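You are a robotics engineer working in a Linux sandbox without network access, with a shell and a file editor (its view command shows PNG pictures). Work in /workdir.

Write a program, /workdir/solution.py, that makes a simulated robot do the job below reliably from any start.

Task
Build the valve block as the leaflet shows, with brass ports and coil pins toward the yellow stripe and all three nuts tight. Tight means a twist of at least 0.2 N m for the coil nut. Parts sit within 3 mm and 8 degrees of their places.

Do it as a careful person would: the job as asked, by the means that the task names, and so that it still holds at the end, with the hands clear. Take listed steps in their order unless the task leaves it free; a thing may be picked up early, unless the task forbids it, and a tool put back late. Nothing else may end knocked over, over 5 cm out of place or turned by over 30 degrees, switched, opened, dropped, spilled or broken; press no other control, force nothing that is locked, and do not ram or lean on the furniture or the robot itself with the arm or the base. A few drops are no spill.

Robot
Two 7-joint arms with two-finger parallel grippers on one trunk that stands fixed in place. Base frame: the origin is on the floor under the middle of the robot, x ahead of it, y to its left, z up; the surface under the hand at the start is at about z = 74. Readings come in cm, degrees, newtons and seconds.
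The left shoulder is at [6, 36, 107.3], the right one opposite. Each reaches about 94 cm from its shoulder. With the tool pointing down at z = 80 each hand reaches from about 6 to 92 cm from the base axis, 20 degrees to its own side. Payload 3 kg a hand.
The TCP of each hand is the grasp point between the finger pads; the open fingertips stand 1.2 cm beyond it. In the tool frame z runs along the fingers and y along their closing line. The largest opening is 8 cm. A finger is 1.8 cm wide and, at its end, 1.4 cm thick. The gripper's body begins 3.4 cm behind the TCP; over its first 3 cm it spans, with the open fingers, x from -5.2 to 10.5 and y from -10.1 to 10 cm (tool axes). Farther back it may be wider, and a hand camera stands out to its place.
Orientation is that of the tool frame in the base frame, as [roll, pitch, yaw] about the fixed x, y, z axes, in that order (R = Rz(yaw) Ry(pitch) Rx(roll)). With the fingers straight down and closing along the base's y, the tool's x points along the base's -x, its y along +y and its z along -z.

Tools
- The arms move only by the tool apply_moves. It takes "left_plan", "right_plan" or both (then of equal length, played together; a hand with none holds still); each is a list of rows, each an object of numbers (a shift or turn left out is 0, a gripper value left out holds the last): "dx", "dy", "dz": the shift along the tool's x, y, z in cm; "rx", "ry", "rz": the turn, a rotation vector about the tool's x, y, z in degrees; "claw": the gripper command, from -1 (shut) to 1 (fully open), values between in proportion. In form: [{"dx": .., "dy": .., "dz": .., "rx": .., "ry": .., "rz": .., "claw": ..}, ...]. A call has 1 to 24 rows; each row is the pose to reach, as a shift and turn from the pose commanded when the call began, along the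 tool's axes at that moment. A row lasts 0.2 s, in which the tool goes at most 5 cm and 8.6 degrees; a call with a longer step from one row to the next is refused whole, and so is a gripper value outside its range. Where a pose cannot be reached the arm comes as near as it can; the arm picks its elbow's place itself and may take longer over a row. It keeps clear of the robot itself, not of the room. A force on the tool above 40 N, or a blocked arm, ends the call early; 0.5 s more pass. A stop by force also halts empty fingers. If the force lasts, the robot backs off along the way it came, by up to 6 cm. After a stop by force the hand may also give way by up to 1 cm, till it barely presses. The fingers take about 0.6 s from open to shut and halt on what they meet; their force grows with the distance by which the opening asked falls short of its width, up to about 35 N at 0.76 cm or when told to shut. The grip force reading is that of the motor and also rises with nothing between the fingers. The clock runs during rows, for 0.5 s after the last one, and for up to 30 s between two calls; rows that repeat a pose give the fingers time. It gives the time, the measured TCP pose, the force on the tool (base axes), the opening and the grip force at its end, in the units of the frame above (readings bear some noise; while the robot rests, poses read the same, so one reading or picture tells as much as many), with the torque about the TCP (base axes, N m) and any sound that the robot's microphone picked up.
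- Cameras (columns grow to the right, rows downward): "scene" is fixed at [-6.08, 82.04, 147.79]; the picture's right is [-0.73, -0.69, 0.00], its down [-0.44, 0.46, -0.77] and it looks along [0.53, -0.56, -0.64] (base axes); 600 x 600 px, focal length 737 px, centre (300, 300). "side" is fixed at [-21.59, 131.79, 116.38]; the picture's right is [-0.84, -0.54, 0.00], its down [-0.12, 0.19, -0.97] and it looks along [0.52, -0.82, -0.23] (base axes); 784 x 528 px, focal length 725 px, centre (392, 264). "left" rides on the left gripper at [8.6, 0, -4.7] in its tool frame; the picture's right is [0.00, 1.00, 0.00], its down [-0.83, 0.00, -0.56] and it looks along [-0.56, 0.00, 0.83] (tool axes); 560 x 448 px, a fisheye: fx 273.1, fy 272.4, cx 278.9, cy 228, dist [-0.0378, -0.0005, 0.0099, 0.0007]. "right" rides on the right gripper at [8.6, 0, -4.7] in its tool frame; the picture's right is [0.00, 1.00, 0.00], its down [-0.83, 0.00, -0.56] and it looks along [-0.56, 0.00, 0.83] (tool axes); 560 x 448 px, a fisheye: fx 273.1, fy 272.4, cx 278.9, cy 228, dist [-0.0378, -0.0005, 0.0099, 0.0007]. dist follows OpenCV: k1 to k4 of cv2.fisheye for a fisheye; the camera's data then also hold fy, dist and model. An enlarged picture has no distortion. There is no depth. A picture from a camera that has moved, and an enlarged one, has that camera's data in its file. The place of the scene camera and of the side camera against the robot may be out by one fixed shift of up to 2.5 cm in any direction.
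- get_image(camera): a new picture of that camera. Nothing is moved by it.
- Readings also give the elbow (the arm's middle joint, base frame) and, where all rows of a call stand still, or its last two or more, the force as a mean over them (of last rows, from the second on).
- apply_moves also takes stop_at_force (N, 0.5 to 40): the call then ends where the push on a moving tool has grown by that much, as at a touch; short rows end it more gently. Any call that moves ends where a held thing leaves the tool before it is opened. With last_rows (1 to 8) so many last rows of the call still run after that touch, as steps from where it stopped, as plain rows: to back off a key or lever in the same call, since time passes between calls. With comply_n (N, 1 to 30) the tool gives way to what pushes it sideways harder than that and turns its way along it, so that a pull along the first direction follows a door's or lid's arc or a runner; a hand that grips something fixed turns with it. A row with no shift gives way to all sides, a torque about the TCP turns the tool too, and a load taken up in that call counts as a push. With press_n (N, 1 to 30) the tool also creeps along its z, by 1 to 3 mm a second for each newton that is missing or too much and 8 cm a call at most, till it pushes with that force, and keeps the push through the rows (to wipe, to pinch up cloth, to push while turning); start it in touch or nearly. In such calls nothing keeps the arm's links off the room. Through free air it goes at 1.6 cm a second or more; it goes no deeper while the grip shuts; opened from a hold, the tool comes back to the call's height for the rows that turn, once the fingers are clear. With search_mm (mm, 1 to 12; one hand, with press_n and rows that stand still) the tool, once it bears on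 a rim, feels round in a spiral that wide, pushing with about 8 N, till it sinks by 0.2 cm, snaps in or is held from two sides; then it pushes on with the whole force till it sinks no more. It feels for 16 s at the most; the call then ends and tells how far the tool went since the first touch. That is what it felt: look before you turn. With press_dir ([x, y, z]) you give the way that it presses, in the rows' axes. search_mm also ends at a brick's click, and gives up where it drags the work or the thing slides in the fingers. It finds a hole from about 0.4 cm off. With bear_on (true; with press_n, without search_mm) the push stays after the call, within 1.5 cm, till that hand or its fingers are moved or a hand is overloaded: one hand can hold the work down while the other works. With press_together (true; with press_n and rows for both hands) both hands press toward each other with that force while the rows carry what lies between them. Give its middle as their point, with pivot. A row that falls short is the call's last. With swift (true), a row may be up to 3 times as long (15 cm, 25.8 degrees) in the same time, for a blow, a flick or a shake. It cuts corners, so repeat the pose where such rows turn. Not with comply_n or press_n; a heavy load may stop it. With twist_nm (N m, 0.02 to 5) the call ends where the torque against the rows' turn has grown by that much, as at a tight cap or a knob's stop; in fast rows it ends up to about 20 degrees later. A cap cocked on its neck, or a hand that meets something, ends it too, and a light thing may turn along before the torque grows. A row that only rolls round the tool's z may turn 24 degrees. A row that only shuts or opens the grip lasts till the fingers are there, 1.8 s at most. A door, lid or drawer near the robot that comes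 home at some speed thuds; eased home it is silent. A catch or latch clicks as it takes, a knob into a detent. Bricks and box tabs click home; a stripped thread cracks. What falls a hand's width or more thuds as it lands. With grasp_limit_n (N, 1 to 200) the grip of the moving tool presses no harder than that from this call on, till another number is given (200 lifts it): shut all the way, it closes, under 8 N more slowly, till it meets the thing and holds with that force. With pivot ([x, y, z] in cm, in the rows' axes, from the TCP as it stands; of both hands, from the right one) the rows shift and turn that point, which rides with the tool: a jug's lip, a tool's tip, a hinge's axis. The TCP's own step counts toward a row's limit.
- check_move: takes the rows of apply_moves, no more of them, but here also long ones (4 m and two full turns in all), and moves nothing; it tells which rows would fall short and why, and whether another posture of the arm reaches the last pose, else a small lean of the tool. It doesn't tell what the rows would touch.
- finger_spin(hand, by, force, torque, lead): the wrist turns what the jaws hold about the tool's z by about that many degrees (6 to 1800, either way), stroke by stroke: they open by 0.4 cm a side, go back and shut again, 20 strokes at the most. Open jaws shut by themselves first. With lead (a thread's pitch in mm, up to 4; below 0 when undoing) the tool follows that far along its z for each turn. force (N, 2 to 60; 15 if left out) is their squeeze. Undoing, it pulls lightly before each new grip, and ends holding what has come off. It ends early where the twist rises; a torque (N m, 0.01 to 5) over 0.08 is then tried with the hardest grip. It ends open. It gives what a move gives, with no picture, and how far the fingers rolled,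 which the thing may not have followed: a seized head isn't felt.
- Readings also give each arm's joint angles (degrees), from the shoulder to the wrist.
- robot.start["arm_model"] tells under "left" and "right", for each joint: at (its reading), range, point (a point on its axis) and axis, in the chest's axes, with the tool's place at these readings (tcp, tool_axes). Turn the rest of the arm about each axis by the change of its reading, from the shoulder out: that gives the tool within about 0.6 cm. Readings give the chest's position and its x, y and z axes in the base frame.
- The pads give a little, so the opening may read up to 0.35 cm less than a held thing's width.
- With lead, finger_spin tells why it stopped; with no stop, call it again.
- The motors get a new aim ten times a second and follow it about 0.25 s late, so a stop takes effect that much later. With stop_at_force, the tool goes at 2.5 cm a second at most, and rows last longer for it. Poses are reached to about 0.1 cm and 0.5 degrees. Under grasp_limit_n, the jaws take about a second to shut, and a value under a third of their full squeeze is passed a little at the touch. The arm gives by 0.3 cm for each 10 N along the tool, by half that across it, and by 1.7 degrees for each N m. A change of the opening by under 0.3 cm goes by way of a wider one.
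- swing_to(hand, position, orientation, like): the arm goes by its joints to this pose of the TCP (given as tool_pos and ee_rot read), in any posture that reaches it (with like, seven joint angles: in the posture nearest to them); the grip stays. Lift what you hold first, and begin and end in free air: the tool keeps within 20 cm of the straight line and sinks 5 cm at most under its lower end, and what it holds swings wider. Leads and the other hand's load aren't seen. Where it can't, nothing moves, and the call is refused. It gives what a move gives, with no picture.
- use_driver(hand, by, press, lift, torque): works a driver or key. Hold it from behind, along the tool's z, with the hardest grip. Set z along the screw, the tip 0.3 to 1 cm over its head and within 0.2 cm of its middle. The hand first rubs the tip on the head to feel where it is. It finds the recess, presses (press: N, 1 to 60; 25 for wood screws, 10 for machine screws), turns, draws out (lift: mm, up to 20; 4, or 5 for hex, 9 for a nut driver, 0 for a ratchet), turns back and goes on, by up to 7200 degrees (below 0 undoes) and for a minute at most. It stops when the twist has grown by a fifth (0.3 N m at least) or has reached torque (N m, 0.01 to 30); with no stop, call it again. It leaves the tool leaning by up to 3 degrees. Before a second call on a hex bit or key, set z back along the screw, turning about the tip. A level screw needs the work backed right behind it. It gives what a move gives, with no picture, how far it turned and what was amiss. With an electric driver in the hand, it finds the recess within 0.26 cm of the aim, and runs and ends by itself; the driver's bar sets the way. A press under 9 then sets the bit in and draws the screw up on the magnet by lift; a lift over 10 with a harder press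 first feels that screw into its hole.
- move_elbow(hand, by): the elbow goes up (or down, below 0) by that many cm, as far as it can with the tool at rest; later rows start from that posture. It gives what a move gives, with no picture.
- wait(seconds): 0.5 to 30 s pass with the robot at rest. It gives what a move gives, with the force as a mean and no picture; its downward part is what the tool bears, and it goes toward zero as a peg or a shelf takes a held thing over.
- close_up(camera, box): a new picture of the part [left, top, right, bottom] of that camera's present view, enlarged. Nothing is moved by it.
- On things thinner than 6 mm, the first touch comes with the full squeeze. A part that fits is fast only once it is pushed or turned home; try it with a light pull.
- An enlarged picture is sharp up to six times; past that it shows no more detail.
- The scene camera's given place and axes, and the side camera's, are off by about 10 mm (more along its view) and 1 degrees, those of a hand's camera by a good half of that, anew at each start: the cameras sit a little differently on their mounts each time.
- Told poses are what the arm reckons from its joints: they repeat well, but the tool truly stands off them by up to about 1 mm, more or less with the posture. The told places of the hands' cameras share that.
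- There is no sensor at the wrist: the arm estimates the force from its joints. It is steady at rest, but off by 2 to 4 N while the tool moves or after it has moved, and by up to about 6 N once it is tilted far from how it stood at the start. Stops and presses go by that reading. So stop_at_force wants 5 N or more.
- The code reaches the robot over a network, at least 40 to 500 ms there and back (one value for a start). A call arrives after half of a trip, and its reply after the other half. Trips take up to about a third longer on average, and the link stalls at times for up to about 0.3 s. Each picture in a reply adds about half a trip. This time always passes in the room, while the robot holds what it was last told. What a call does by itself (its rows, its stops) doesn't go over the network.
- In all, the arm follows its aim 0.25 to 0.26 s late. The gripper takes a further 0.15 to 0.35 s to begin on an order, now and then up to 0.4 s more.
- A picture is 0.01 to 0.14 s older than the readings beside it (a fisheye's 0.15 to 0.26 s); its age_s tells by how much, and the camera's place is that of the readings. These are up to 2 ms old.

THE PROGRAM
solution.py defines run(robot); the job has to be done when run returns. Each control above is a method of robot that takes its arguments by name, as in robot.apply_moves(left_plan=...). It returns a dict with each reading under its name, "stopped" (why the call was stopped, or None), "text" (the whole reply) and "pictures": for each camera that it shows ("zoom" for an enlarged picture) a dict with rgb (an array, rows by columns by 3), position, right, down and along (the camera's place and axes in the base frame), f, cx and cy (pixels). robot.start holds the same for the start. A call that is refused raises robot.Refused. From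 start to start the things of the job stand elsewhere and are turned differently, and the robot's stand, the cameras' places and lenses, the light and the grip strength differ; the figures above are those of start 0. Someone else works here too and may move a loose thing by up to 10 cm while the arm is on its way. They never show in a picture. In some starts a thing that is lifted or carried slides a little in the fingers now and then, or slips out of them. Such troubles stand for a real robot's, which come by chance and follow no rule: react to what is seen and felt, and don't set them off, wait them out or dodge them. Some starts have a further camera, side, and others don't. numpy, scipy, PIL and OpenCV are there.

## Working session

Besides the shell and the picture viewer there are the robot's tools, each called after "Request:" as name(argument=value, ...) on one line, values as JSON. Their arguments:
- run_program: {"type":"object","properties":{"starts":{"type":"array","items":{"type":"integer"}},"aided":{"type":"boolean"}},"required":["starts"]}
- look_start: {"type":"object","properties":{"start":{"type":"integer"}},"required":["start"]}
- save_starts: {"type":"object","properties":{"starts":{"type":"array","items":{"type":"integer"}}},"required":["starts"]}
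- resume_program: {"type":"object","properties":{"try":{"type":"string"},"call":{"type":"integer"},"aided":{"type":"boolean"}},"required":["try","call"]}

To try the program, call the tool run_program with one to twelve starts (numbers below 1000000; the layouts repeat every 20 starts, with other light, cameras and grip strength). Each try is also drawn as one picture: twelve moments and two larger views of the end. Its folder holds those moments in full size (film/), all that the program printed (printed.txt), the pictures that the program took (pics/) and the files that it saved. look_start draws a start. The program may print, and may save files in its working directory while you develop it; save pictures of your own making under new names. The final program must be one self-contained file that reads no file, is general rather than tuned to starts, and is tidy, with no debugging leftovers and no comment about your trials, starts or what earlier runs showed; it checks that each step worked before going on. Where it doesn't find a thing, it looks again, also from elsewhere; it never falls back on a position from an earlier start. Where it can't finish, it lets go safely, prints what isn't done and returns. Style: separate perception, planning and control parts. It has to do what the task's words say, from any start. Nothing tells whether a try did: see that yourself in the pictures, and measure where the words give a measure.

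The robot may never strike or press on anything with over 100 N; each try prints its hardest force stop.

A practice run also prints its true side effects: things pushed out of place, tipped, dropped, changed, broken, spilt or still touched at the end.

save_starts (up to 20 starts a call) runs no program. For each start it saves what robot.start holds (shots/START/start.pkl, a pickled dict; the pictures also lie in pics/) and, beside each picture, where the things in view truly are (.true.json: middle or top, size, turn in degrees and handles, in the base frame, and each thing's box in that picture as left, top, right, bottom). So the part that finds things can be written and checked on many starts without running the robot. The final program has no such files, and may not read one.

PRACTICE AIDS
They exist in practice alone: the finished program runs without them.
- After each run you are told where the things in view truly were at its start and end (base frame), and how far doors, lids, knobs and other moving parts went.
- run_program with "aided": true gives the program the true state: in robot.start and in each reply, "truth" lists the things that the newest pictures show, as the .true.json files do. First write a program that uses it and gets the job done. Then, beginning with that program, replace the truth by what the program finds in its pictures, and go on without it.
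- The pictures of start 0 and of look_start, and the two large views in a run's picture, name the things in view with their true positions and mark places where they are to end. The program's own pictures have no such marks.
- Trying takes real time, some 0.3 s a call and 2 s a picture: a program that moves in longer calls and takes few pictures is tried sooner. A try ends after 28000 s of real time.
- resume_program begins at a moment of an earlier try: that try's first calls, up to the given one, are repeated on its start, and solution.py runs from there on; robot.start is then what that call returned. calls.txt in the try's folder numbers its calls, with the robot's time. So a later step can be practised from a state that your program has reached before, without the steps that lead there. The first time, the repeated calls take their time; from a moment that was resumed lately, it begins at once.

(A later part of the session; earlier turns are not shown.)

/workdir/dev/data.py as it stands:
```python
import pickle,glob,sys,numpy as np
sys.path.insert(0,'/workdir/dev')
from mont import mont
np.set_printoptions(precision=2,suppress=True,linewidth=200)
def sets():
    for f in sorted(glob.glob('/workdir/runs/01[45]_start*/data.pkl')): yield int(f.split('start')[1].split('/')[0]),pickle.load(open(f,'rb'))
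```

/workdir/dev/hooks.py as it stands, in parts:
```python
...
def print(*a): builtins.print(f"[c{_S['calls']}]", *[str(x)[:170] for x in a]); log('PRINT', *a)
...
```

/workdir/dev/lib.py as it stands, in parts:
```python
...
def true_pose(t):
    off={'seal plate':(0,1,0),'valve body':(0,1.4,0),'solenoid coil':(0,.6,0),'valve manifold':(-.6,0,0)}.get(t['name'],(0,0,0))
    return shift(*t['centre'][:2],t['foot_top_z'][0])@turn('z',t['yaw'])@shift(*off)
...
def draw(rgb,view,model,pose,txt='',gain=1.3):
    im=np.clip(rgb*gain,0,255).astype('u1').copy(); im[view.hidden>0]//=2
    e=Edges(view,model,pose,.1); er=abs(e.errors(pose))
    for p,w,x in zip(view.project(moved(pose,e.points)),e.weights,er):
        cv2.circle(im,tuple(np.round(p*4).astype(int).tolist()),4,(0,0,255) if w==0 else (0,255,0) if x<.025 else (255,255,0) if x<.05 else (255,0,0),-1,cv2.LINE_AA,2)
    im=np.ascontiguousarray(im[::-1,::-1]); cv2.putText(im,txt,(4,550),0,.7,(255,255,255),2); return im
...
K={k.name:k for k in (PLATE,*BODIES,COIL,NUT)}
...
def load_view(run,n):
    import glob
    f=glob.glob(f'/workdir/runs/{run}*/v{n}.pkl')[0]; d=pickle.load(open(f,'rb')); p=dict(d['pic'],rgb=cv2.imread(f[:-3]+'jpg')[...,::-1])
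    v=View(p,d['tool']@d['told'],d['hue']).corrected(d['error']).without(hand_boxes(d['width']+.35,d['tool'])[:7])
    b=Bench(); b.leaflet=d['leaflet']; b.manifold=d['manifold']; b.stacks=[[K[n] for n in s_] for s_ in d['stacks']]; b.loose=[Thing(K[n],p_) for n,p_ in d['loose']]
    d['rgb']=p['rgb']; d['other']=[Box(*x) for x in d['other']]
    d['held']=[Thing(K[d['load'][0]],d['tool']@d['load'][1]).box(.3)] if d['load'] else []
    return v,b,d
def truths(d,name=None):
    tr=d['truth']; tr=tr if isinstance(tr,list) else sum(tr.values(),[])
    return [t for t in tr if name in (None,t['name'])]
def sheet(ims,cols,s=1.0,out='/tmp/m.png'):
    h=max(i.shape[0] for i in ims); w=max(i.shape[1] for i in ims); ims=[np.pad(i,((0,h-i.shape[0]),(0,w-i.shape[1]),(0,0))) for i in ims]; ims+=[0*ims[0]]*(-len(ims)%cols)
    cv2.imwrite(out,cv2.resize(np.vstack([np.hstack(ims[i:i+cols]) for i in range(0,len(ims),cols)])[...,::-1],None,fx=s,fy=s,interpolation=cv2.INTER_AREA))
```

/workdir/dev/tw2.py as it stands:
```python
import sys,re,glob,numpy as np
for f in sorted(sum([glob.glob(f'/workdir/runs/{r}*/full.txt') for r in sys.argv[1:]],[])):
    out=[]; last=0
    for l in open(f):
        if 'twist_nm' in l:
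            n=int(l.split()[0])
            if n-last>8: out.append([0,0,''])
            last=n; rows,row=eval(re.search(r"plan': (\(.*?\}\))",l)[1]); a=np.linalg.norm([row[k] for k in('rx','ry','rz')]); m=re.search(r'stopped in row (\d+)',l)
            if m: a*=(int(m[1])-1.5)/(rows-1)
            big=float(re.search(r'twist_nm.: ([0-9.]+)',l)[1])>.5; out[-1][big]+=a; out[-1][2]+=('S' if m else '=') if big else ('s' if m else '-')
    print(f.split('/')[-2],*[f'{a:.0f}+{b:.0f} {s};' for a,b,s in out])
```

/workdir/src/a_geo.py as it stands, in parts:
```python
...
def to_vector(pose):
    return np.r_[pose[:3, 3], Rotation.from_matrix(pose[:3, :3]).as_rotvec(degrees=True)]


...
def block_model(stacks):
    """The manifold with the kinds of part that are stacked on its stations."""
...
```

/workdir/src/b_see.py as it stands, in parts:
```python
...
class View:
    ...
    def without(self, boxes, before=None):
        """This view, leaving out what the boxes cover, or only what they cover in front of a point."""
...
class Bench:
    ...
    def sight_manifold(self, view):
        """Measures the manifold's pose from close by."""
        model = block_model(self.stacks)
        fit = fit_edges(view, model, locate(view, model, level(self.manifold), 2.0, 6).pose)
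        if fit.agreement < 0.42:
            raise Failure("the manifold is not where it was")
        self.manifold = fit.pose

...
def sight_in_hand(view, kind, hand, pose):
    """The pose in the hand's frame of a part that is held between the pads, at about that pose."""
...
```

Request:
run_program(starts=[43,61,67,69,71,72,74,76,79,80], aided=true)

```text
start 43: the program ran to its end; ended at 1318 s after 589 calls; force stops 0; side effects: vb nut2 on the floor; picture: runs/026_start43/film.png
truly, at the start (base frame, cm): valve manifold middle [58.0, 22.2, 78.5], turned -171.0 degrees; seal plate middle [46.8, 43.3, 75.6], turned -84.0 degrees; valve body middle [63.4, 47.6, 75.2], turned 132.0 degrees; solenoid coil middle [40.3, -25.2, 75.4], turned 75.0 degrees; seal plate middle [47.5, 37.2, 75.6], turned -84.0 degrees; valve body middle [41.8, 59.0, 75.2], turned 15.0 degrees; solenoid coil middle [64.4, 8.6, 75.4], turned 144.0 degrees; seal plate middle [48.2, 31.0, 75.6], turned -84.0 degrees; valve body middle [42.6, 12.5, 75.2], turned 68.0 degrees; solenoid coil middle [54.7, 13.3, 75.4], turned 13.0 degrees; coil nut middle [56.3, -19.0, 74.7], turned -116.0 degrees; coil nut middle [72.8, -25.7, 74.7], turned 19.0 degrees; coil nut middle [46.4, -11.8, 74.7], turned -127.0 degrees; seal rest middle [47.5, 37.2, 74.7], turned -84.0 degrees; leaflet middle [83.8, 23.3, 87.3], turned -91.0 degrees
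truly, at the end (base frame, cm): valve manifold middle [58.0, 22.1, 78.5], turned -171.0 degrees; seal plate middle [53.1, 21.4, 77.0], turned -172.0 degrees; valve body middle [64.0, 23.4, 78.4], turned -173.0 degrees; solenoid coil middle [58.7, 21.8, 80.8], turned -172.0 degrees; seal plate middle [64.0, 22.9, 77.0], turned -172.0 degrees; valve body middle [58.5, 22.5, 78.4], turned -172.0 degrees; solenoid coil middle [64.1, 22.5, 80.8], turned -173.0 degrees; seal plate middle [58.6, 22.1, 77.0], turned -172.0 degrees; valve body middle [53.1, 21.7, 78.4], turned -172.0 degrees; solenoid coil middle [53.2, 20.9, 80.8], turned -172.0 degrees; coil nut middle [64.2, 22.0, 83.1], turned 95.0 degrees; coil nut middle [58.7, 21.2, 83.1], turned -125.0 degrees; coil nut middle [22.3, -6.2, 0.7], turned -119.0 degrees; blue plug middle [44.0, 69.5, 74.7], turned -90.0 degrees; blue plug middle [44.0, 75.5, 74.7], turned -90.0 degrees; green plug middle [44.0, 81.5, 74.7], turned -90.0 degrees
[c113] Station 1: the left arm stopped: stopped in row 9 (left hand): the held thing left the tool; the commanded pose is now the measured one.
[c313] Station 1: the left arm stopped: stopped in row 12 (left hand): the held thing left the tool; the commanded pose is now the measured one.
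[c450] Station 3: no nut was found.
[c478] Station 3: no nut was found.
[c501] Station 3: no nut was found.
[c522] Station 3: no nut was found.
[c541] Station 3: no nut was found.
[c563] Station 3: no nut was found.
[c588] Station 3: no nut was found.
[c588] Giving up: the nut could not be fitted on station 3.
[c589] Not done: the nut of station 1 is not known to be tight.
[c589] Not done: the nut of station 2 is not known to be tight.
[c589] Not done: station 3 lacks its nut.
END [4, 4, 3] set() 1929s real

start 61: the program ran to its end; ended at 1339 s after 661 calls; force stops 0; side effects: none; picture: runs/026_start61/film.png
truly, at the start (base frame, cm): valve manifold middle [42.2, 18.6, 78.5], turned -39.0 degrees; seal plate middle [48.3, 45.2, 75.6], turned -111.0 degrees; valve body middle [55.5, 37.2, 75.2], turned -174.0 degrees; solenoid coil middle [38.2, -15.1, 75.4], turned 124.0 degrees; seal plate middle [46.0, 39.4, 75.6], turned -111.0 degrees; valve body middle [51.8, 55.2, 75.2], turned 27.0 degrees; solenoid coil middle [28.3, -5.5, 75.4], turned 178.0 degrees; seal plate middle [43.8, 33.6, 75.6], turned -111.0 degrees; valve body middle [58.7, 19.6, 75.2], turned 82.0 degrees; solenoid coil middle [63.9, -26.1, 75.4], turned -126.0 degrees; coil nut middle [59.7, 12.0, 74.7], turned 73.0 degrees; coil nut middle [44.0, 6.4, 74.7], turned -151.0 degrees; coil nut middle [38.7, 5.1, 74.7], turned 12.0 degrees; leaflet middle [78.7, 22.4, 87.3], turned -90.0 degrees; seal rest middle [46.0, 39.4, 74.7], turned -111.0 degrees
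truly, at the end (base frame, cm): valve manifold middle [42.6, 18.7, 78.5], turned -41.0 degrees; seal plate middle [38.0, 22.7, 77.0], turned -41.0 degrees; valve body middle [37.8, 22.4, 78.4], turned -41.0 degrees; solenoid coil middle [42.5, 19.4, 80.8], turned -43.0 degrees; seal plate middle [46.3, 15.5, 77.0], turned -41.0 degrees; valve body middle [42.0, 18.8, 78.4], turned -41.0 degrees; solenoid coil middle [46.5, 15.8, 80.8], turned -42.0 degrees; seal plate middle [42.2, 19.1, 77.0], turned -41.0 degrees; valve body middle [46.1, 15.2, 78.4], turned -41.0 degrees; solenoid coil middle [38.3, 23.0, 80.8], turned -41.0 degrees; coil nut middle [38.7, 23.5, 82.9], turned -9.0 degrees; coil nut middle [47.0, 16.2, 82.9], turned 127.0 degrees; coil nut middle [42.8, 19.9, 82.9], turned -76.0 degrees; blue plug middle [34.0, 69.5, 74.7], turned -90.0 degrees; blue plug middle [34.0, 75.5, 74.7], turned -90.0 degrees; blue air hose middle [46.0, 72.5, 74.3]
[c56] Station 1: the left arm stopped: stopped in row 11 (left hand): the held thing left the tool; the commanded pose is now the measured one.
[c351] Station 2: the left arm stopped: stopped in row 12 (left hand): the held thing left the tool; the commanded pose is now the measured one.
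END [4, 4, 4] {0, 1, 2} 2918s real

start 67: the program ran to its end; ended at 1291 s after 581 calls; force stops 0; side effects: none; picture: runs/026_start67/film.png
truly, at the start (base frame, cm): valve manifold middle [41.2, 9.8, 78.5], turned -16.0 degrees; seal plate middle [44.6, 45.1, 75.6], turned -101.0 degrees; valve body middle [49.3, 21.3, 75.2], turned -87.0 degrees; solenoid coil middle [59.2, 0.3, 75.4], turned 97.0 degrees; seal plate middle [43.4, 39.0, 75.6], turned -101.0 degrees; valve body middle [67.3, 8.9, 75.2], turned 10.0 degrees; solenoid coil middle [48.9, -13.7, 75.4], turned 123.0 degrees; seal plate middle [42.3, 32.9, 75.6], turned -101.0 degrees; valve body middle [53.7, 32.0, 75.2], turned -43.0 degrees; solenoid coil middle [39.6, -13.5, 75.4], turned 94.0 degrees; coil nut middle [56.9, 12.8, 74.7], turned -94.0 degrees; coil nut middle [35.5, -21.1, 74.7], turned -80.0 degrees; coil nut middle [79.3, -9.8, 74.7], turned 130.0 degrees; seal rest middle [43.4, 39.0, 74.7], turned -101.0 degrees; leaflet middle [84.5, 20.7, 87.3], turned -84.0 degrees
truly, at the end (base frame, cm): valve manifold middle [41.3, 9.8, 78.5], turned -22.0 degrees; seal plate middle [45.8, 8.0, 77.0], turned -23.0 degrees; valve body middle [35.4, 11.7, 78.4], turned -23.0 degrees; solenoid coil middle [45.9, 8.4, 80.8], turned -23.0 degrees; seal plate middle [40.7, 10.0, 77.0], turned -21.0 degrees; valve body middle [40.6, 9.7, 78.4], turned -22.0 degrees; solenoid coil middle [35.7, 12.5, 80.8], turned -22.0 degrees; seal plate middle [35.6, 12.1, 77.0], turned -22.0 degrees; valve body middle [45.6, 7.7, 78.4], turned -22.0 degrees; solenoid coil middle [40.8, 10.4, 80.8], turned -22.0 degrees; coil nut middle [41.1, 11.0, 82.9], turned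 -168.0 degrees; coil nut middle [36.0, 13.0, 82.9], turned -143.0 degrees; coil nut middle [46.2, 8.9, 82.9], turned 61.0 degrees; blue plug middle [39.0, 64.5, 74.7], turned -90.0 degrees; blue plug middle [39.0, 70.5, 74.7], turned -90.0 degrees; green plug middle [39.0, 76.5, 74.7], turned -90.0 degrees
END [4, 4, 4] {0, 1, 2} 2644s real

start 69: the program ran to its end; ended at 3686 s after 1447 calls; force stops 0; side effects: none; picture: runs/026_start69/film.png
truly, at the start (base frame, cm): valve manifold middle [49.0, -6.6, 78.5], turned -99.0 degrees; seal plate middle [31.5, 28.1, 75.6], turned -95.0 degrees; valve body middle [58.7, 15.4, 75.2], turned 22.0 degrees; solenoid coil middle [34.8, -10.5, 75.4], turned 21.0 degrees; seal plate middle [30.9, 21.9, 75.6], turned -95.0 degrees; valve body middle [49.0, 9.6, 75.2], turned -27.0 degrees; solenoid coil middle [38.2, -30.5, 75.4], turned -67.0 degrees; seal plate middle [30.4, 15.8, 75.6], turned -95.0 degrees; valve body middle [45.9, 23.8, 75.2], turned 81.0 degrees; solenoid coil middle [61.9, -35.7, 75.4], turned 47.0 degrees; coil nut middle [37.3, -21.4, 74.7], turned 131.0 degrees; coil nut middle [57.9, -25.7, 74.7], turned 107.0 degrees; coil nut middle [41.7, -35.8, 74.7], turned 104.0 degrees; leaflet middle [78.8, -7.7, 87.3], turned -84.0 degrees; seal rest middle [30.9, 21.9, 74.7], turned -95.0 degrees
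truly, at the end (base frame, cm): valve manifold middle [49.4, -6.5, 78.5], turned -100.0 degrees; seal plate middle [48.5, -11.3, 77.0], turned -101.0 degrees; valve body middle [50.1, -0.4, 78.4], turned -100.0 degrees; solenoid coil middle [48.9, -11.4, 80.8], turned -103.0 degrees; seal plate middle [49.5, -5.9, 77.0], turned -101.0 degrees; valve body middle [49.1, -5.8, 78.4], turned -101.0 degrees; solenoid coil middle [50.9, -0.5, 80.8], turned -100.0 degrees; seal plate middle [50.5, -0.5, 77.0], turned -100.0 degrees; valve body middle [48.1, -11.2, 78.4], turned -102.0 degrees; solenoid coil middle [49.9, -6.0, 80.8], turned -102.0 degrees; coil nut middle [50.5, -6.1, 82.9], turned -8.0 degrees; coil nut middle [51.5, -0.7, 82.9], turned -25.0 degrees; coil nut middle [49.5, -11.4, 82.9], turned -46.0 degrees; blue plug middle [34.0, 59.5, 74.7], turned -90.0 degrees; blue plug middle [34.0, 65.5, 74.7], turned -90.0 degrees; blue air hose middle [46.0, 62.5, 74.3]
[c100] Station 3: the manifold is not where it was.
[c157] Station 1: the fingers missed the blue body.
[c333] Station 1: the nut did not run down its thread.
[c737] Tightening nut 3: the nut does not get tight.
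[c844] Tightening nut 3: the nut does not get tight.
[c953] Tightening nut 3: the nut does not get tight.
[c1074] Tightening nut 3: the nut does not get tight.
[c1206] Tightening nut 3: the nut does not get tight.
[c1328] Tightening nut 3: the nut does not get tight.
[c1443] Tightening nut 3: the nut does not get tight.
[c1447] Not done: the nut of station 3 is not known to be tight.
END [4, 4, 4] {0, 1} 6171s real

start 71: the program ran to its end; ended at 1141 s after 562 calls; force stops 0; side effects: none; picture: runs/026_start71/film.png
truly, at the start (base frame, cm): valve manifold middle [47.8, 1.1, 78.5], turned -96.0 degrees; seal plate middle [44.8, 41.9, 75.6], turned -91.0 degrees; valve body middle [51.9, 32.3, 75.2], turned -16.0 degrees; solenoid coil middle [30.2, 8.1, 75.4], turned 136.0 degrees; seal plate middle [44.7, 35.7, 75.6], turned -91.0 degrees; valve body middle [45.6, 51.1, 75.2], turned 93.0 degrees; solenoid coil middle [57.2, 8.3, 75.4], turned -50.0 degrees; seal plate middle [44.6, 29.5, 75.6], turned -91.0 degrees; valve body middle [59.9, 38.0, 75.2], turned -22.0 degrees; solenoid coil middle [38.1, -6.0, 75.4], turned -122.0 degrees; coil nut middle [38.7, 5.4, 74.7], turned -58.0 degrees; coil nut middle [39.7, -18.9, 74.7], turned 165.0 degrees; coil nut middle [63.3, -17.5, 74.7], turned -73.0 degrees; seal rest middle [44.7, 35.7, 74.7], turned -91.0 degrees; leaflet middle [78.2, 23.1, 87.3], turned -80.0 degrees
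truly, at the end (base frame, cm): valve manifold middle [47.8, 1.0, 78.5], turned -101.0 degrees; seal plate middle [47.0, -3.8, 77.0], turned -101.0 degrees; valve body middle [48.6, 7.1, 78.4], turned -101.0 degrees; solenoid coil middle [49.3, 7.0, 80.8], turned -101.0 degrees; seal plate middle [49.0, 7.0, 77.0], turned -101.0 degrees; valve body middle [47.6, 1.7, 78.4], turned -102.0 degrees; solenoid coil middle [48.4, 1.5, 80.8], turned -102.0 degrees; seal plate middle [48.0, 1.6, 77.0], turned -101.0 degrees; valve body middle [46.6, -3.7, 78.4], turned -102.0 degrees; solenoid coil middle [47.3, -3.9, 80.8], turned -102.0 degrees; coil nut middle [47.9, -4.0, 82.9], turned 157.0 degrees; coil nut middle [48.9, 1.4, 82.9], turned 10.0 degrees; coil nut middle [50.0, 6.8, 82.9], turned 108.0 degrees; blue plug middle [34.0, 64.5, 74.7], turned -90.0 degrees; blue plug middle [34.0, 70.5, 74.7], turned -90.0 degrees; blue air hose middle [46.0, 67.5, 74.3]
END [4, 4, 4] {0, 1, 2} 2733s real

start 72: the program ran to its end; ended at 1512 s after 671 calls; force stops 0; side effects: none; picture: runs/026_start72/film.png
truly, at the start (base frame, cm): valve manifold middle [53.7, 0.3, 78.5], turned 26.0 degrees; seal plate middle [47.0, 37.1, 75.6], turned -56.0 degrees; valve body middle [40.3, 19.2, 75.2], turned 90.0 degrees; solenoid coil middle [44.6, -29.9, 75.4], turned 82.0 degrees; seal plate middle [50.4, 31.9, 75.6], turned -56.0 degrees; valve body middle [51.1, 15.6, 75.2], turned 165.0 degrees; solenoid coil middle [63.1, -16.6, 75.4], turned 170.0 degrees; seal plate middle [53.9, 26.8, 75.6], turned -56.0 degrees; valve body middle [33.5, 35.2, 75.2], turned 121.0 degrees; solenoid coil middle [56.7, -11.1, 75.4], turned 171.0 degrees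; coil nut middle [36.8, -7.6, 74.7], turned 57.0 degrees; coil nut middle [47.1, -15.9, 74.7], turned -110.0 degrees; coil nut middle [34.3, -37.3, 74.7], turned -120.0 degrees; seal rest middle [50.4, 31.9, 74.7], turned -56.0 degrees; leaflet middle [83.0, 5.9, 87.3], turned -81.0 degrees
truly, at the end (base frame, cm): valve manifold middle [53.3, 0.2, 78.5], turned 22.0 degrees; seal plate middle [52.7, 0.0, 77.0], turned 22.0 degrees; valve body middle [47.8, -2.4, 78.4], turned 22.0 degrees; solenoid coil middle [47.6, -1.8, 80.8], turned 22.0 degrees; seal plate middle [47.7, -2.1, 77.0], turned 22.0 degrees; valve body middle [52.9, -0.3, 78.4], turned 22.0 degrees; solenoid coil middle [52.6, 0.4, 80.8], turned 22.0 degrees; seal plate middle [57.8, 2.1, 77.0], turned 23.0 degrees; valve body middle [58.0, 1.8, 78.4], turned 22.0 degrees; solenoid coil middle [57.7, 2.5, 80.8], turned 22.0 degrees; coil nut middle [52.4, 0.9, 82.9], turned 29.0 degrees; coil nut middle [47.3, -1.2, 82.9], turned -127.0 degrees; coil nut middle [57.5, 3.0, 82.9], turned -108.0 degrees; blue plug middle [39.0, 59.5, 74.7], turned -90.0 degrees; blue plug middle [39.0, 65.5, 74.7], turned -90.0 degrees; green plug middle [39.0, 71.5, 74.7], turned -90.0 degrees
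[c108] Station 1: the left arm stopped: stopped in row 11 (left hand): the held thing left the tool; the commanded pose is now the measured one.
[c143] Station 1: the right arm stopped: stopped in row 9 (right hand): the held thing left the tool; the commanded pose is now the measured one.
[c218] Station 2: the right arm stopped: stopped in row 11 (right hand): the held thing left the tool; the commanded pose is now the measured one.
END [4, 4, 4] {0, 1, 2} 3206s real

start 74: the program ran to its end; ended at 1097 s after 568 calls; force stops 0; side effects: none; picture: runs/026_start74/film.png
truly, at the start (base frame, cm): valve manifold middle [55.3, 20.2, 78.5], turned 166.0 degrees; seal plate middle [43.7, 44.4, 75.6], turned -108.0 degrees; valve body middle [56.2, 55.5, 75.2], turned 79.0 degrees; solenoid coil middle [63.2, -31.4, 75.4], turned -24.0 degrees; seal plate middle [41.7, 38.5, 75.6], turned -108.0 degrees; valve body middle [62.2, 39.8, 75.2], turned -20.0 degrees; solenoid coil middle [72.9, 2.6, 75.4], turned 21.0 degrees; seal plate middle [39.8, 32.6, 75.6], turned -108.0 degrees; valve body middle [40.1, 22.2, 75.2], turned -155.0 degrees; solenoid coil middle [58.8, 3.5, 75.4], turned 23.0 degrees; coil nut middle [42.4, 5.8, 74.7], turned 35.0 degrees; coil nut middle [47.0, -28.2, 74.7], turned 45.0 degrees; coil nut middle [45.9, -19.1, 74.7], turned 22.0 degrees; seal rest middle [41.7, 38.5, 74.7], turned -108.0 degrees
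truly, at the end (base frame, cm): valve manifold middle [55.3, 20.2, 78.5], turned 166.0 degrees; seal plate middle [56.0, 20.0, 77.0], turned 166.0 degrees; valve body middle [61.4, 19.1, 78.4], turned 166.0 degrees; solenoid coil middle [61.2, 18.3, 80.8], turned 166.0 degrees; seal plate middle [61.3, 18.7, 77.0], turned 166.0 degrees; valve body middle [56.0, 20.4, 78.4], turned 166.0 degrees; solenoid coil middle [50.5, 21.0, 80.8], turned 167.0 degrees; seal plate middle [50.6, 21.3, 77.0], turned 165.0 degrees; valve body middle [50.7, 21.7, 78.4], turned 166.0 degrees; solenoid coil middle [55.8, 19.7, 80.8], turned 166.0 degrees; coil nut middle [60.0, 13.2, 74.7], turned 174.0 degrees; coil nut middle [61.0, 17.7, 83.1], turned -127.0 degrees; coil nut middle [55.7, 19.1, 83.1], turned -154.0 degrees; blue plug middle [44.0, 69.5, 74.7], turned -90.0 degrees; blue plug middle [44.0, 75.5, 74.7], turned -90.0 degrees; green plug middle [44.0, 81.5, 74.7], turned -90.0 degrees
[c118] Station 1: the left arm stopped: stopped in row 10 (left hand): the held thing left the tool; the commanded pose is now the measured one.
[c147] Station 1: the left arm stopped: stopped in row 11 (left hand): the held thing left the tool; the commanded pose is now the measured one.
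[c431] Station 3: the left arm stopped: stopped in row 11 (left hand): the held thing left the tool; the commanded pose is now the measured one.
[c459] Station 3: the left arm stopped: stopped in row 12 (left hand): the held thing left the tool; the commanded pose is now the measured one.
[c482] Station 3: no hand can get at the nut.
[c503] Station 3: no hand can get at the nut.
[c522] Station 3: no hand can get at the nut.
[c544] Station 3: no hand can get at the nut.
[c567] Station 3: no hand can get at the nut.
[c567] Giving up: the nut could not be fitted on station 3.
[c568] Not done: the nut of station 1 is not known to be tight.
[c568] Not done: the nut of station 2 is not known to be tight.
[c568] Not done: station 3 lacks its nut.
END [4, 4, 3] set() 1698s real

start 76: the program ran to its end; ended at 772 s after 329 calls; force stops 0; side effects: none; picture: runs/026_start76/film.png
truly, at the start (base frame, cm): valve manifold middle [45.6, 9.4, 78.5], turned -57.0 degrees; seal plate middle [48.0, 35.9, 75.6], turned -109.0 degrees; valve body middle [39.3, 49.1, 75.2], turned -169.0 degrees; solenoid coil middle [44.5, -8.5, 75.4], turned -29.0 degrees; seal plate middle [46.0, 30.0, 75.6], turned -109.0 degrees; valve body middle [71.3, 31.4, 75.2], turned -19.0 degrees; solenoid coil middle [60.4, 7.1, 75.4], turned -141.0 degrees; seal plate middle [43.9, 24.2, 75.6], turned -109.0 degrees; valve body middle [64.2, 54.7, 75.2], turned 135.0 degrees; solenoid coil middle [57.6, -6.9, 75.4], turned -155.0 degrees; coil nut middle [69.5, -11.8, 74.7], turned -34.0 degrees; coil nut middle [70.8, -2.6, 74.7], turned -64.0 degrees; coil nut middle [70.7, -23.8, 74.7], turned -135.0 degrees; seal rest middle [46.0, 30.0, 74.7], turned -109.0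 degrees; leaflet middle [90.4, 18.0, 87.3], turned -93.0 degrees
truly, at the end (base frame, cm): valve manifold middle [45.6, 9.3, 78.5], turned -57.0 degrees; seal plate middle [42.3, 14.4, 77.0], turned -57.0 degrees; valve body middle [41.9, 14.2, 78.4], turned -57.0 degrees; solenoid coil middle [42.6, 14.6, 80.8], turned -57.0 degrees; seal plate middle [45.2, 9.8, 77.0], turned -57.0 degrees; valve body middle [45.0, 9.6, 78.4], turned -57.0 degrees; solenoid coil middle [45.6, 10.1, 80.8], turned -57.0 degrees; seal plate middle [48.3, 5.2, 77.0], turned -56.0 degrees; valve body middle [48.0, 5.0, 78.4], turned -57.0 degrees; solenoid coil middle [48.6, 5.5, 80.8], turned -57.0 degrees; coil nut middle [46.1, 10.3, 83.6], turned 76.0 degrees; coil nut middle [70.8, -2.6, 74.7], turned -64.0 degrees; coil nut middle [43.1, 14.9, 83.1], turned -168.0 degrees; seal rest middle [46.0, 30.0, 74.7], turned -109.0 degrees; blue plug middle [44.0, 69.5, 74.7], turned -90.0 degrees; blue plug middle [44.0, 75.5, 74.7], turned -90.0 degrees
[c315] Station 2: the nut did not run down its thread.
[c319] Station 2: no clear way for the arm.
[c321] Station 2: no clear way for the arm.
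[c323] Station 2: no clear way for the arm.
[c325] Station 2: no clear way for the arm.
[c327] Station 2: no clear way for the arm.
[c329] Station 2: no clear way for the arm.
[c329] Giving up: the nut could not be fitted on station 2.
[c329] The hands are not parked: no clear way for the arm.
[c329] Not done: the nut of station 1 is not known to be tight.
[c329] Not done: station 2 lacks its nut.
[c329] Not done: station 3 lacks its nut.
END [4, 3, 3] set() 1230s real

start 79: the program ran to its end; ended at 1182 s after 554 calls; force stops 0; side effects: none; picture: runs/026_start79/film.png
truly, at the start (base frame, cm): valve manifold middle [50.0, 20.7, 78.5], turned 31.0 degrees; seal plate middle [44.6, 53.3, 75.6], turned -83.0 degrees; valve body middle [57.6, 38.6, 75.2], turned -154.0 degrees; solenoid coil middle [46.8, -18.3, 75.4], turned 28.0 degrees; seal plate middle [45.4, 47.1, 75.6], turned -83.0 degrees; valve body middle [60.2, 49.3, 75.2], turned -79.0 degrees; solenoid coil middle [49.0, 2.0, 75.4], turned -28.0 degrees; seal plate middle [46.1, 41.0, 75.6], turned -83.0 degrees; valve body middle [63.5, 2.0, 75.2], turned -43.0 degrees; solenoid coil middle [59.5, -14.4, 75.4], turned -105.0 degrees; coil nut middle [35.9, -5.3, 74.7], turned 179.0 degrees; coil nut middle [63.3, -26.0, 74.7], turned -150.0 degrees; coil nut middle [47.9, -11.3, 74.7], turned 32.0 degrees; leaflet middle [83.2, 19.9, 87.3], turned -91.0 degrees; seal rest middle [45.4, 47.1, 74.7], turned -83.0 degrees
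truly, at the end (base frame, cm): valve manifold middle [49.8, 20.8, 78.5], turned 28.0 degrees; seal plate middle [54.1, 23.1, 77.0], turned 28.0 degrees; valve body middle [44.7, 17.6, 78.4], turned 28.0 degrees; solenoid coil middle [44.3, 18.3, 80.8], turned 29.0 degrees; seal plate middle [49.3, 20.6, 77.0], turned 28.0 degrees; valve body middle [49.5, 20.3, 78.4], turned 28.0 degrees; solenoid coil middle [54.0, 23.5, 80.8], turned 28.0 degrees; seal plate middle [44.5, 18.0, 77.0], turned 27.0 degrees; valve body middle [54.3, 22.8, 78.4], turned 28.0 degrees; solenoid coil middle [49.2, 20.9, 80.8], turned 27.0 degrees; coil nut middle [53.7, 24.0, 82.9], turned 154.0 degrees; coil nut middle [44.0, 18.8, 82.9], turned -168.0 degrees; coil nut middle [48.8, 21.4, 82.9], turned 7.0 degrees; blue plug middle [39.0, 69.5, 74.7], turned -90.0 degrees; blue plug middle [39.0, 75.5, 74.7], turned -90.0 degrees; seal rest middle [45.4, 47.1, 74.7], turned -83.0 degrees
END [4, 4, 4] {0, 1, 2} 2750s real

start 80: the program ran to its end; ended at 1470 s after 625 calls; force stops 0; side effects: none; picture: runs/026_start80/film.png
truly, at the start (base frame, cm): valve manifold middle [46.7, 7.9, 78.5], turned -176.0 degrees; seal plate middle [45.9, 47.8, 75.6], turned -105.0 degrees; valve body middle [54.1, 37.5, 75.2], turned 178.0 degrees; solenoid coil middle [55.1, 21.7, 75.4], turned -62.0 degrees; seal plate middle [44.3, 41.8, 75.6], turned -105.0 degrees; valve body middle [43.5, 62.4, 75.2], turned 20.0 degrees; solenoid coil middle [65.1, -7.8, 75.4], turned -173.0 degrees; seal plate middle [42.7, 35.8, 75.6], turned -105.0 degrees; valve body middle [33.9, 23.6, 75.2], turned 142.0 degrees; solenoid coil middle [37.9, -7.9, 75.4], turned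 -131.0 degrees; coil nut middle [50.7, -11.9, 74.7], turned -179.0 degrees; coil nut middle [60.3, -25.1, 74.7], turned -169.0 degrees; coil nut middle [59.5, -18.7, 74.7], turned -62.0 degrees; leaflet middle [75.5, 18.6, 87.3], turned -86.0 degrees; seal rest middle [44.3, 41.8, 74.7], turned -105.0 degrees
truly, at the end (base frame, cm): valve manifold middle [46.7, 8.7, 78.5], turned 173.0 degrees; seal plate middle [41.8, 9.3, 77.0], turned 173.0 degrees; valve body middle [52.8, 8.5, 78.4], turned 173.0 degrees; solenoid coil middle [52.7, 7.7, 80.8], turned 177.0 degrees; seal plate middle [47.3, 8.7, 77.0], turned 173.0 degrees; valve body middle [47.3, 9.0, 78.4], turned 172.0 degrees; solenoid coil middle [41.8, 8.9, 80.8], turned 172.0 degrees; seal plate middle [52.7, 8.0, 77.0], turned 173.0 degrees; valve body middle [41.9, 9.7, 78.4], turned 172.0 degrees; solenoid coil middle [47.3, 8.3, 80.8], turned 172.0 degrees; coil nut middle [41.7, 8.3, 82.9], turned -56.0 degrees; coil nut middle [52.6, 7.0, 82.9], turned -25.0 degrees; coil nut middle [47.2, 7.7, 82.9], turned 73.0 degrees; blue plug middle [34.0, 69.5, 74.7], turned -90.0 degrees; blue plug middle [34.0, 75.5, 74.7], turned -90.0 degrees; blue air hose middle [46.0, 72.5, 74.3]
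[c354] Station 3: the fingers missed the nut.
END [4, 4, 4] {0, 1, 2} 3225s real
```

```bash
cd /workdir; cat dev/ctx.sh; sh dev/ctx.sh 026_start76 "did not run down" 22 8 | cut -c1-230
```

```text
# usage: ctx.sh run pattern before after
grep -v 'change_posture\|find_leaflet\|STOPPED.*asked' /workdir/runs/$1*/log.txt | grep -B${3:-4} -A${4:-0} -- "$2" | tr -s ' ' | cut -c1-${5:-170}
[660s c288 p67] roll right 170 -> None at [43.07 14.99 83.86] -75.1 F [-1.1 3.5 -2.6] T -0.15 w 2.55 g 26.0
[664s c289 p67] roll right -170 -> None at [43.05 14.97 83.93] 94.7 F [-2.2 2.1 -0.2] T 0.02 w 3.64 g 0.0
[668s c291 p67] roll right 58.00 -> None at [43.03 14.99 83.9 ] 36.4 F [-1.7 2.1 -1. ] T -0.1 w 2.52 g 25.1
[670s c292 p67] roll right -58.00 -> None at [43.05 14.97 83.9 ] 95.1 F [-2.5 3.2 -3.5] T -0.1 w 3.61 g 0.1
[672s c294 p68] fit_edges -> agree 0.60 [ 45.32 9.82 73.98 0. 0. -56.57] 
[672s c294 p68] fit_edges -> agree 0.98 [ 43.11 14.96 82.3 0. 0. -40.18] 
[672s c294 p68] sight_on_post nut 0 -> [-0.01 -0.02 0.12 0. 0. 16.39] 
[672s c294 p68] fit nut 0 -> None 
[672s c294 p68] transfer nut 1 -> (nut@[ 69.29 -12.03 74. 0. 0. 0. ], (1.01, right, 330, 0, 0, 0, 4.40), None) 
[683s c297 p69] fit_edges -> agree 0.98 [ 69.48 -11.83 74. 0. 0. 4.09] 
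[683s c297 p69] sight_lying -> 6.56 0.98 nut [ 69.48 -11.83 74. 0. 0. 4.09] 
[683s c297 p69] sight_part -> None nut@[ 69.48 -11.83 74. 0. 0. 4.09] mid [ 69.48 -11.83 74.92] TRUE coil nut [69.5, -11.8, 74.7] yaw -34.0 tilt 0
[688s c299 p69] lower right [ 69.48 -11.83 75.5 40.35 175.42 -0. ] -> 0.00 at [ 69.46 -11.81 75.5 ] 154.2 F [-2.5 2.3 -1.4] T -0.06 w 4.42 g 0.0
[690s c300 p69] take nut@[ 69.48 -11.83 74. 0. 0. 4.09] (1.01, right, 330, 0, 0, 0, 4.40) -> None 
[690s c301 p70] fit_edges -> agree 0.96 [ 69.57 -11.86 73.92 0.32 0.82 4.2 ] 
[690s c301 p70] sight_in_hand -> [ -0.11 0.01 1.58 -46.29 -172.77 0.47] 
[705s c305 p71] fit_edges -> agree 0.61 [ 45.3 9.84 73.99 0. 0. -56.43] 
[705s c306 p72] fit_edges -> agree 0.97 [ 46.18 10.33 84.93 1.12 0.81 -56.8 ] 
[705s c306 p72] sight_in_hand -> [ -0.07 0.02 1.52 -46.28 -172.72 0.49] 
[709s c308 p72] lower right [ 46.12 10.37 84.84 123.23 131.15 -0.06] -> 0.00 at [46.18 10.38 84.89] 93.7 F [-1.1 1.8 -1.9] T -0.04 w 2.52 g 24.9
[713s c309 p72] lower right [ 46.12 10.37 83.94 123.23 131.15 -0.06] 0.06 -> 0.53 at [46.17 10.4 84.47] 93.2 F [-0.8 1.7 -1. ] T 0.0 w 2.52 g 25.3
[731s c315 p72] roll right 170 -> it fell short at [46.11 10.32 84.29] 68.5 F [ 0. -0.8 0.4] T 0.05 w 2.52 g 25.1
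[731s c315 p72] PRINT Station 2: the nut did not run down its thread.
[737s c319 p72] recover RAISED Failure('no clear way for the arm')
[737s c319 p72] PRINT Station 2: no clear way for the arm.
[743s c321 p72] recover RAISED Failure('no clear way for the arm')
[743s c321 p72] PRINT Station 2: no clear way for the arm.
[750s c323 p72] recover RAISED Failure('no clear way for the arm')
[750s c323 p72] PRINT Station 2: no clear way for the arm.
[757s c325 p72] recover RAISED Failure('no clear way for the arm')
[757s c325 p72] PRINT Station 2: no clear way for the arm.
```

```bash
cd /workdir; sh dev/ctx.sh 026_start69 "did not run down" 14 3 | cut -c1-230; python3 dev/tw2.py 026
```

```text
[713s c308 p79] transfer nut 0 -> (nut@[ 41.56 -35.53 74. 0. 0. 0. ], (0.10, right, 0, 0, 0, 0, 4.40), None) 
[722s c312 p80] fit_edges -> agree 0.92 [ 41.7 -35.8 74. 0. 0. -7.16] 
[722s c312 p80] sight_lying -> 6.48 0.92 nut [ 41.7 -35.8 74. 0. 0. -7.16] 
[722s c312 p80] sight_part -> None nut@[ 41.7 -35.8 74. 0. 0. -7.16] mid [ 41.7 -35.8 74.92] TRUE coil nut [41.7, -35.8, 74.7] yaw 104.0 tilt 0
[727s c314 p80] lower right [ 41.7 -35.8 75.5 11.24 179.65 -0. ] -> 0.00 at [ 41.73 -35.84 75.43] 172.9 F [0.7 1.5 1.7] T 0.1 w 4.38 g 0.2
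[728s c315 p80] take nut@[ 41.7 -35.8 74. 0. 0. -7.16] (0.10, right, 0, 0, 0, 0, 4.40) -> None 
[728s c316 p81] fit_edges -> agree 0.96 [ 41.8 -35.83 73.89 0.07 1.1 -7.1 ] 
[728s c316 p81] sight_in_hand -> [ -0.08 0.03 1.53 -0. -179.2 -0. ] 
[747s c323 p82] fit_edges -> agree 0.69 [ 49.34 -5.98 73.97 -0. -0. -98.66] 
[747s c324 p83] fit_edges -> agree 0.92 [ 51.16 -0.48 85.02 1.08 1.06 -99.4 ] 
[747s c324 p83] sight_in_hand -> [ 0.26 0.01 1.39 -0. -178.87 -0. ] 
[752s c326 p83] lower right [ 51.09 -1.04 84.65 136.36 117.17 -0.39] -> 0.00 at [51.07 -0.96 84.66] 81.6 F [0.3 1. 2.4] T 0.18 w 2.52 g 28.7
[755s c327 p83] lower right [ 51.09 -1.04 83.75 136.36 117.17 -0.39] 0.06 -> 0.71 at [51.17 -1.07 84.46] 81.6 F [-0.1 0.5 2.5] T 0.07 w 2.52 g 29.0
[774s c333 p83] roll right 170 -> None at [51.14 -0.71 84.37] -88.0 F [ 0.3 -0.9 1.7] T -0.02 w 0.0 g 22.4
[774s c333 p83] PRINT Station 1: the nut did not run down its thread.
[808s c355 p89] find_fixtures -> None [ 49.18 -5.98 73.97 -0. -0. -98.66]
[808s c355 p89] find_parts -> None (nut@[ 37.32 -21.38 74. 0. 0. 0. ], nut@[54.16 15.51 74. 0. 0. 0. ], nut@[ 57.81 -25.85 74. 0. 0. 0. ])
[808s c355 p89] recover -> None 
026_start43
026_start61 448+160 -----ss==; 478+210 ------ss===; 480+180 -------ss===;
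026_start67 428+160 -----ss==; 432+160 -----ss==; 444+160 -----ss==;
026_start69 456+160 -----ss==; 442+225 -----ss===; 1440+0 ------------------; 1440+0 ------------------; 1440+0 ------------------; 1470+0 ---------------------; 1440+0 ------------------------; 1470+0 ---------------------; 1425+0 -------------------;
026_start71 464+160 -----ss==; 440+124 -ss--ssSS; 428+180 ------ss===;
026_start72 432+160 -----ss==; 458+225 -----ss===; 468+160 -----ss==;
026_start74
026_start76
026_start79 452+160 -----ss==; 478+210 ------ss===; 452+180 -------ss===;
026_start80 456+160 -----ss==; 428+210 -----ss===; 460+180 -------ss===;
```

```bash
cd /workdir; cat > dev/fc.py <<'EOF'
import sys,re,glob
run,side,a,b=sys.argv[1],sys.argv[2],int(sys.argv[3]),int(sys.argv[4])
for l in open(glob.glob(f'/workdir/runs/{run}*/full.txt')[0]):
    n=int(l.split()[0])
    if a<=n<=b:
        head,_,rest=l.partition(' clock:'); P=rest.strip().split(' | '); o='left' if side=='right' else 'right'
        head=re.sub(r"[ '{}]|apply_moves|_plan",'',re.sub(r'(\.\d\d)\d+',r'\1',head)); head=re.sub(r'(dx|dy|dz|rx|ry|rz):-?0\.0+,?','',head)
        print(head[:110],*[p.replace(side+'_','').replace(' ','').split(':')[-1] if p.startswith(side+'_') else p[:150] for p in P[1:] if not p.startswith(o) and 'elbow:' not in p and 'allow' not in p])
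EOF
python3 dev/fc.py 026_start76 right 302 320; python3 dev/fc.py 026_start69 right 326 334
```

```text
302right:(12,8,2,dz:-12.35,) [69.45,-11.82,87.88] [-179.9,0.3,154.2] [-3.3,2.1,-1.5] [-0.22,-0.32,-0.1] 2.52 24.6 [22.0,35.5,-1.3,96.7,0.7,47.7,46.3]
303right:(21,dx:16.97,dy:5.38,dz:-0.10,rx:-0.30,ry:0.12,rz:-164.78) [56.58,0.45,87.93] [-179.9,0.0,-41.2] [-2.1,2.9,-2.3] [-0.32,-0.21,-0.08] 2.52 24.8 [6.4,31.4,31.3,110.2,-22.7,44.5,-88.4]
304right:(19,dx:-14.40,dy:-0.60,dz:1.47,rx:0.14,ry:-0.18,rz:-134.66) [46.16,10.39,86.45] [-179.9,-0.1,93.2] [-2.4,0.6,-0.7] [-0.13,-0.17,-0.09] 2.52 25.6 [-1.2,44.1,55.0,110.3,-46.7,51.4,-195.3]
305close_upcamera:right,box:[133,104,391,362]1.73times;ithasanf,cxandcyofitsown

306close_upcamera:right,box:[169,236,381,448]1.76times;ithasanf,cxandcyofitsown

307right:(1,1,3,dz:0.94,5,rz:-0.14) [46.06,10.35,85.51] [-179.8,-0.1,93.7] [-0.9,0.8,-1.3] [-0.21,-0.01,-0.1] 2.52 24.8 [-0.8,44.9,54.2,110.4,-47.5,50.6,-195.2]
308right:(2,1,6,dz:0.67,rx:-0.20,ry:-0.15,rz:0.13),stop_at_force:7.0 [46.18,10.38,84.89] [-179.9,-0.1,93.7] [-1.1,1.8,-1.9] [-0.28,-0.01,-0.04] 2.52 24.9 [-0.2,45.6,53.5,110.0,-48.1,50.2,-195.0]
309right:(16,4,dz:0.95,7,ry:-0.10,9),stop_at_force:7.0 [46.17,10.4,84.47] [180.0,0.4,93.2] [-0.8,1.7,-1.0] [-0.26,0.07,0.0] 2.52 25.3 [0.5,45.8,52.8,109.8,-48.5,50.3,-194.2] stopped in row 13 (right hand): the force on the tool changed by as much as was asked; the commanded pose now lies on the row's line, as far along as 
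310right:(21,1,6,dz:0.17,rx:1.17,rz:167.99) [46.18,10.38,84.39] [-179.9,0.4,-74.7] [1.6,3.9,1.9] [-0.21,-0.08,0.04] 2.52 25.0 [24.5,32.5,25.2,112.8,-20.9,38.8,-42.6]
311right:(1,claw:-0.09) [46.17,10.37,84.38] [-179.9,0.4,-75.0] [-0.8,1.7,-1.2] [-0.75,2.18,-0.58] [-0.2,-0.09,-0.02] 3.61 0.0 [24.6,32.5,25.1,112.8,-20.8,38.8,-42.4]
312right:(21,2,dz:-0.10,rx:0.51,5,rz:167.12) [46.1,10.39,84.39] [179.9,-0.4,118.3] [-0.1,1.4,0.5] [-0.12,0.08,-0.05] 3.61 0.1 [54.5,29.6,-5.5,113.5,5.1,36.9,107.4]
313right:(3,1,5,rz:23.87) [46.23,10.34,84.44] [-179.8,-0.3,94.0] [-1.6,0.1,-2.2] [-0.11,-0.16,0.0] 3.61 0.1 [76.7,33.5,-28.6,112.3,24.7,40.2,118.8]
314right:(1,7,) [46.13,10.39,84.32] [-179.9,0.0,94.3] [-2.1,-0.7,-2.6] [-0.03,-0.19,0.01] 3.61 0.0 [78.2,34.1,-30.1,112.2,25.8,40.4,118.1]
315right:(9,rz:170.0) [46.11,10.32,84.29] [180.0,0.0,68.5] [0.0,-0.8,0.4] [-0.23,-0.15,0.05] 2.52 25.1 [113.9,82.7,-82.8,107.3,85.1,81.0,118.9] right hand out of reach, approached as far as the arm can: row 3 (row 3: joint 7 at its end (1 is at the shoulder); short by 0.0 cm and 17.0 degrees)
316right:(1,claw:-0.09) [46.05,10.4,84.37] [180.0,-0.1,68.5] [-0.5,2.2,0.2] [-0.46,1.29,-0.54] [-0.21,-0.03,0.01] 3.61 0.0 [114.0,82.6,-82.9,107.3,85.0,81.0,119.0]
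317right:(5,dz:-3.71,) [46.04,10.37,88.04] [180.0,0.0,68.5] [-1.3,2.6,-1.9] [-0.28,-0.04,-0.03] 3.61 0.0 [114.7,84.0,-88.2,107.4,84.9,86.5,119.0]
318move_elbowhand:left,by:30 [46.05,10.37,88.04] [180.0,-0.1,68.5] [-1.3,2.4,-1.7] [-0.24,-0.01,-0.04] 3.61 0.0 [114.7,84.0,-88.2,107.4,84.9,86.5,119.0]
319move_elbowhand:right,by:30 [46.05,10.37,88.04] [180.0,-0.1,68.5] [-1.2,2.2,-1.7] [-0.23,-0.01,-0.05] 3.61 0.1 [114.7,84.0,-88.2,107.4,84.9,86.5,119.0] right hand out of reach, approached as far as the arm can: row 1
320move_elbowhand:left,by:30 [46.05,10.37,88.04] [180.0,-0.1,68.5] [-1.5,2.4,-1.6] [-0.23,-0.04,-0.03] 3.61 0.1 [114.7,84.0,-88.2,107.4,84.9,86.5,119.0]
326right:(2,5,2,dz:0.68,rx:-0.10,7,rz:-0.34),stop_at_force:7.0 [51.07,-0.96,84.66] [-180.0,0.3,81.6] [0.3,1.0,2.4] [-0.14,-0.05,0.18] 2.52 28.7 [-8.8,34.7,46.9,120.4,-39.1,41.6,-197.7]
327right:(16,5,2,dz:0.90,1,rz:0.17),stop_at_force:7.0 [51.17,-1.07,84.46] [-179.9,0.4,81.6] [-0.1,0.5,2.5] [-0.04,-0.16,0.07] 2.52 29.0 [-8.8,35.0,46.6,120.3,-39.3,41.5,-197.7] stopped in row 10 (right hand): the force on the tool changed by as much as was asked; the commanded pose now lies on the row's line, as far along as 
328right:(21,dx:0.72,dy:-0.22,dz:0.16,rx:1.17,ry:0.29,rz:167.99) [51.1,-0.31,84.49] [-179.4,0.3,-86.7] [0.9,0.2,5.6] [-0.2,-0.09,-0.03] 2.52 28.6 [20.5,25.6,17.5,122.2,-13.9,33.4,-45.4]
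329right:(1,claw:-0.09) [51.07,-0.32,84.48] [-179.4,0.2,-86.7] [-1.3,0.6,0.8] [-1.04,0.68,1.13] [-0.12,-0.23,-0.03] 3.6 0.1 [20.5,25.6,17.5,122.2,-13.8,33.4,-45.3]
330right:(21,dx:0.35,7,dz:-0.11,rx:-0.55,4,rz:-161.31) [51.11,-0.65,84.42] [179.6,-0.3,74.9] [0.1,1.4,2.4] [-0.16,-0.01,0.09] 3.6 0.0 [-8.7,35.3,46.8,120.3,-40.4,40.7,-189.9]
331right:(1,1,1,rz:-7.68) [51.11,-0.66,84.42] [179.6,-0.3,82.4] [-0.1,0.6,1.8] [-0.09,-0.11,-0.04] 3.6 0.0 [-9.9,36.1,48.1,120.2,-41.7,41.3,-196.7]
332right:(1,7,) [51.11,-0.68,84.28] [179.6,-0.3,82.4] [0.1,0.8,1.7] [-0.18,-0.05,0.0] 3.6 0.0 [-9.8,36.2,48.0,120.2,-41.8,41.2,-196.7]
333right:(9,rz:170.0) [51.14,-0.71,84.37] [-179.7,0.1,-88.0] [0.3,-0.9,1.7] [0.09,-0.04,-0.02] 0.0 22.4 [18.8,25.7,18.8,122.3,-14.8,33.7,-43.8]
334right:(1,claw:-0.09) [51.1,-0.67,84.36] [-179.6,0.1,-87.5] [0.0,-0.7,1.9] [0.16,-0.61,1.82] [0.08,-0.12,0.07] 3.6 0.2 [18.8,25.8,18.9,122.3,-14.9,33.7,-44.1]
```

```bash
cd /workdir/dev; cat > /tmp/v1.py <<'EOF'
import sys; sys.path.insert(0,'/workdir/dev')
from lib import *
ims=[]
for n in (81,83):
    v,b,d=load_view('026_start69',n); k=K[d['load'][0]]; p=sight_in_hand(v,k,d['tool'],d['load'][1]); print(to_vector(d['tool']@p),[t['centre'] for t in truths(d,'coil nut')],[t['tilt'] for t in truths(d,'coil nut')]); ims.append(draw(d['rgb'],v,k.model,d['tool']@p,str(n)))
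v,b,d=load_view('026_start69',82); v=v.without(d['held']); b.sight_manifold(v); print(to_vector(b.manifold),to_vector(true_pose(truths(d,'valve manifold')[0]))); ims.append(draw(d['rgb'],v,block_model(b.stacks),b.manifold,'82'))
sheet(ims,3)
EOF
python3 /tmp/v1.py
```

```text
[ 41.8  -35.83  73.89   0.07   1.18  -7.1 ] [[37.3, -21.4, 74.7], [57.9, -25.7, 74.7], [41.7, -35.8, 74.8]] [0, 0, 0]
[ 51.16  -0.49  85.02   1.14   1.12 -99.4 ] [[37.3, -21.4, 74.7], [57.9, -25.7, 74.7], [51.1, -0.7, 85.7]] [0, 0, 0]
[ 49.34  -5.98  73.97  -0.    -0.   -98.64] [ 49.19  -6.01  74.    -0.    -0.   -99.  ]
```

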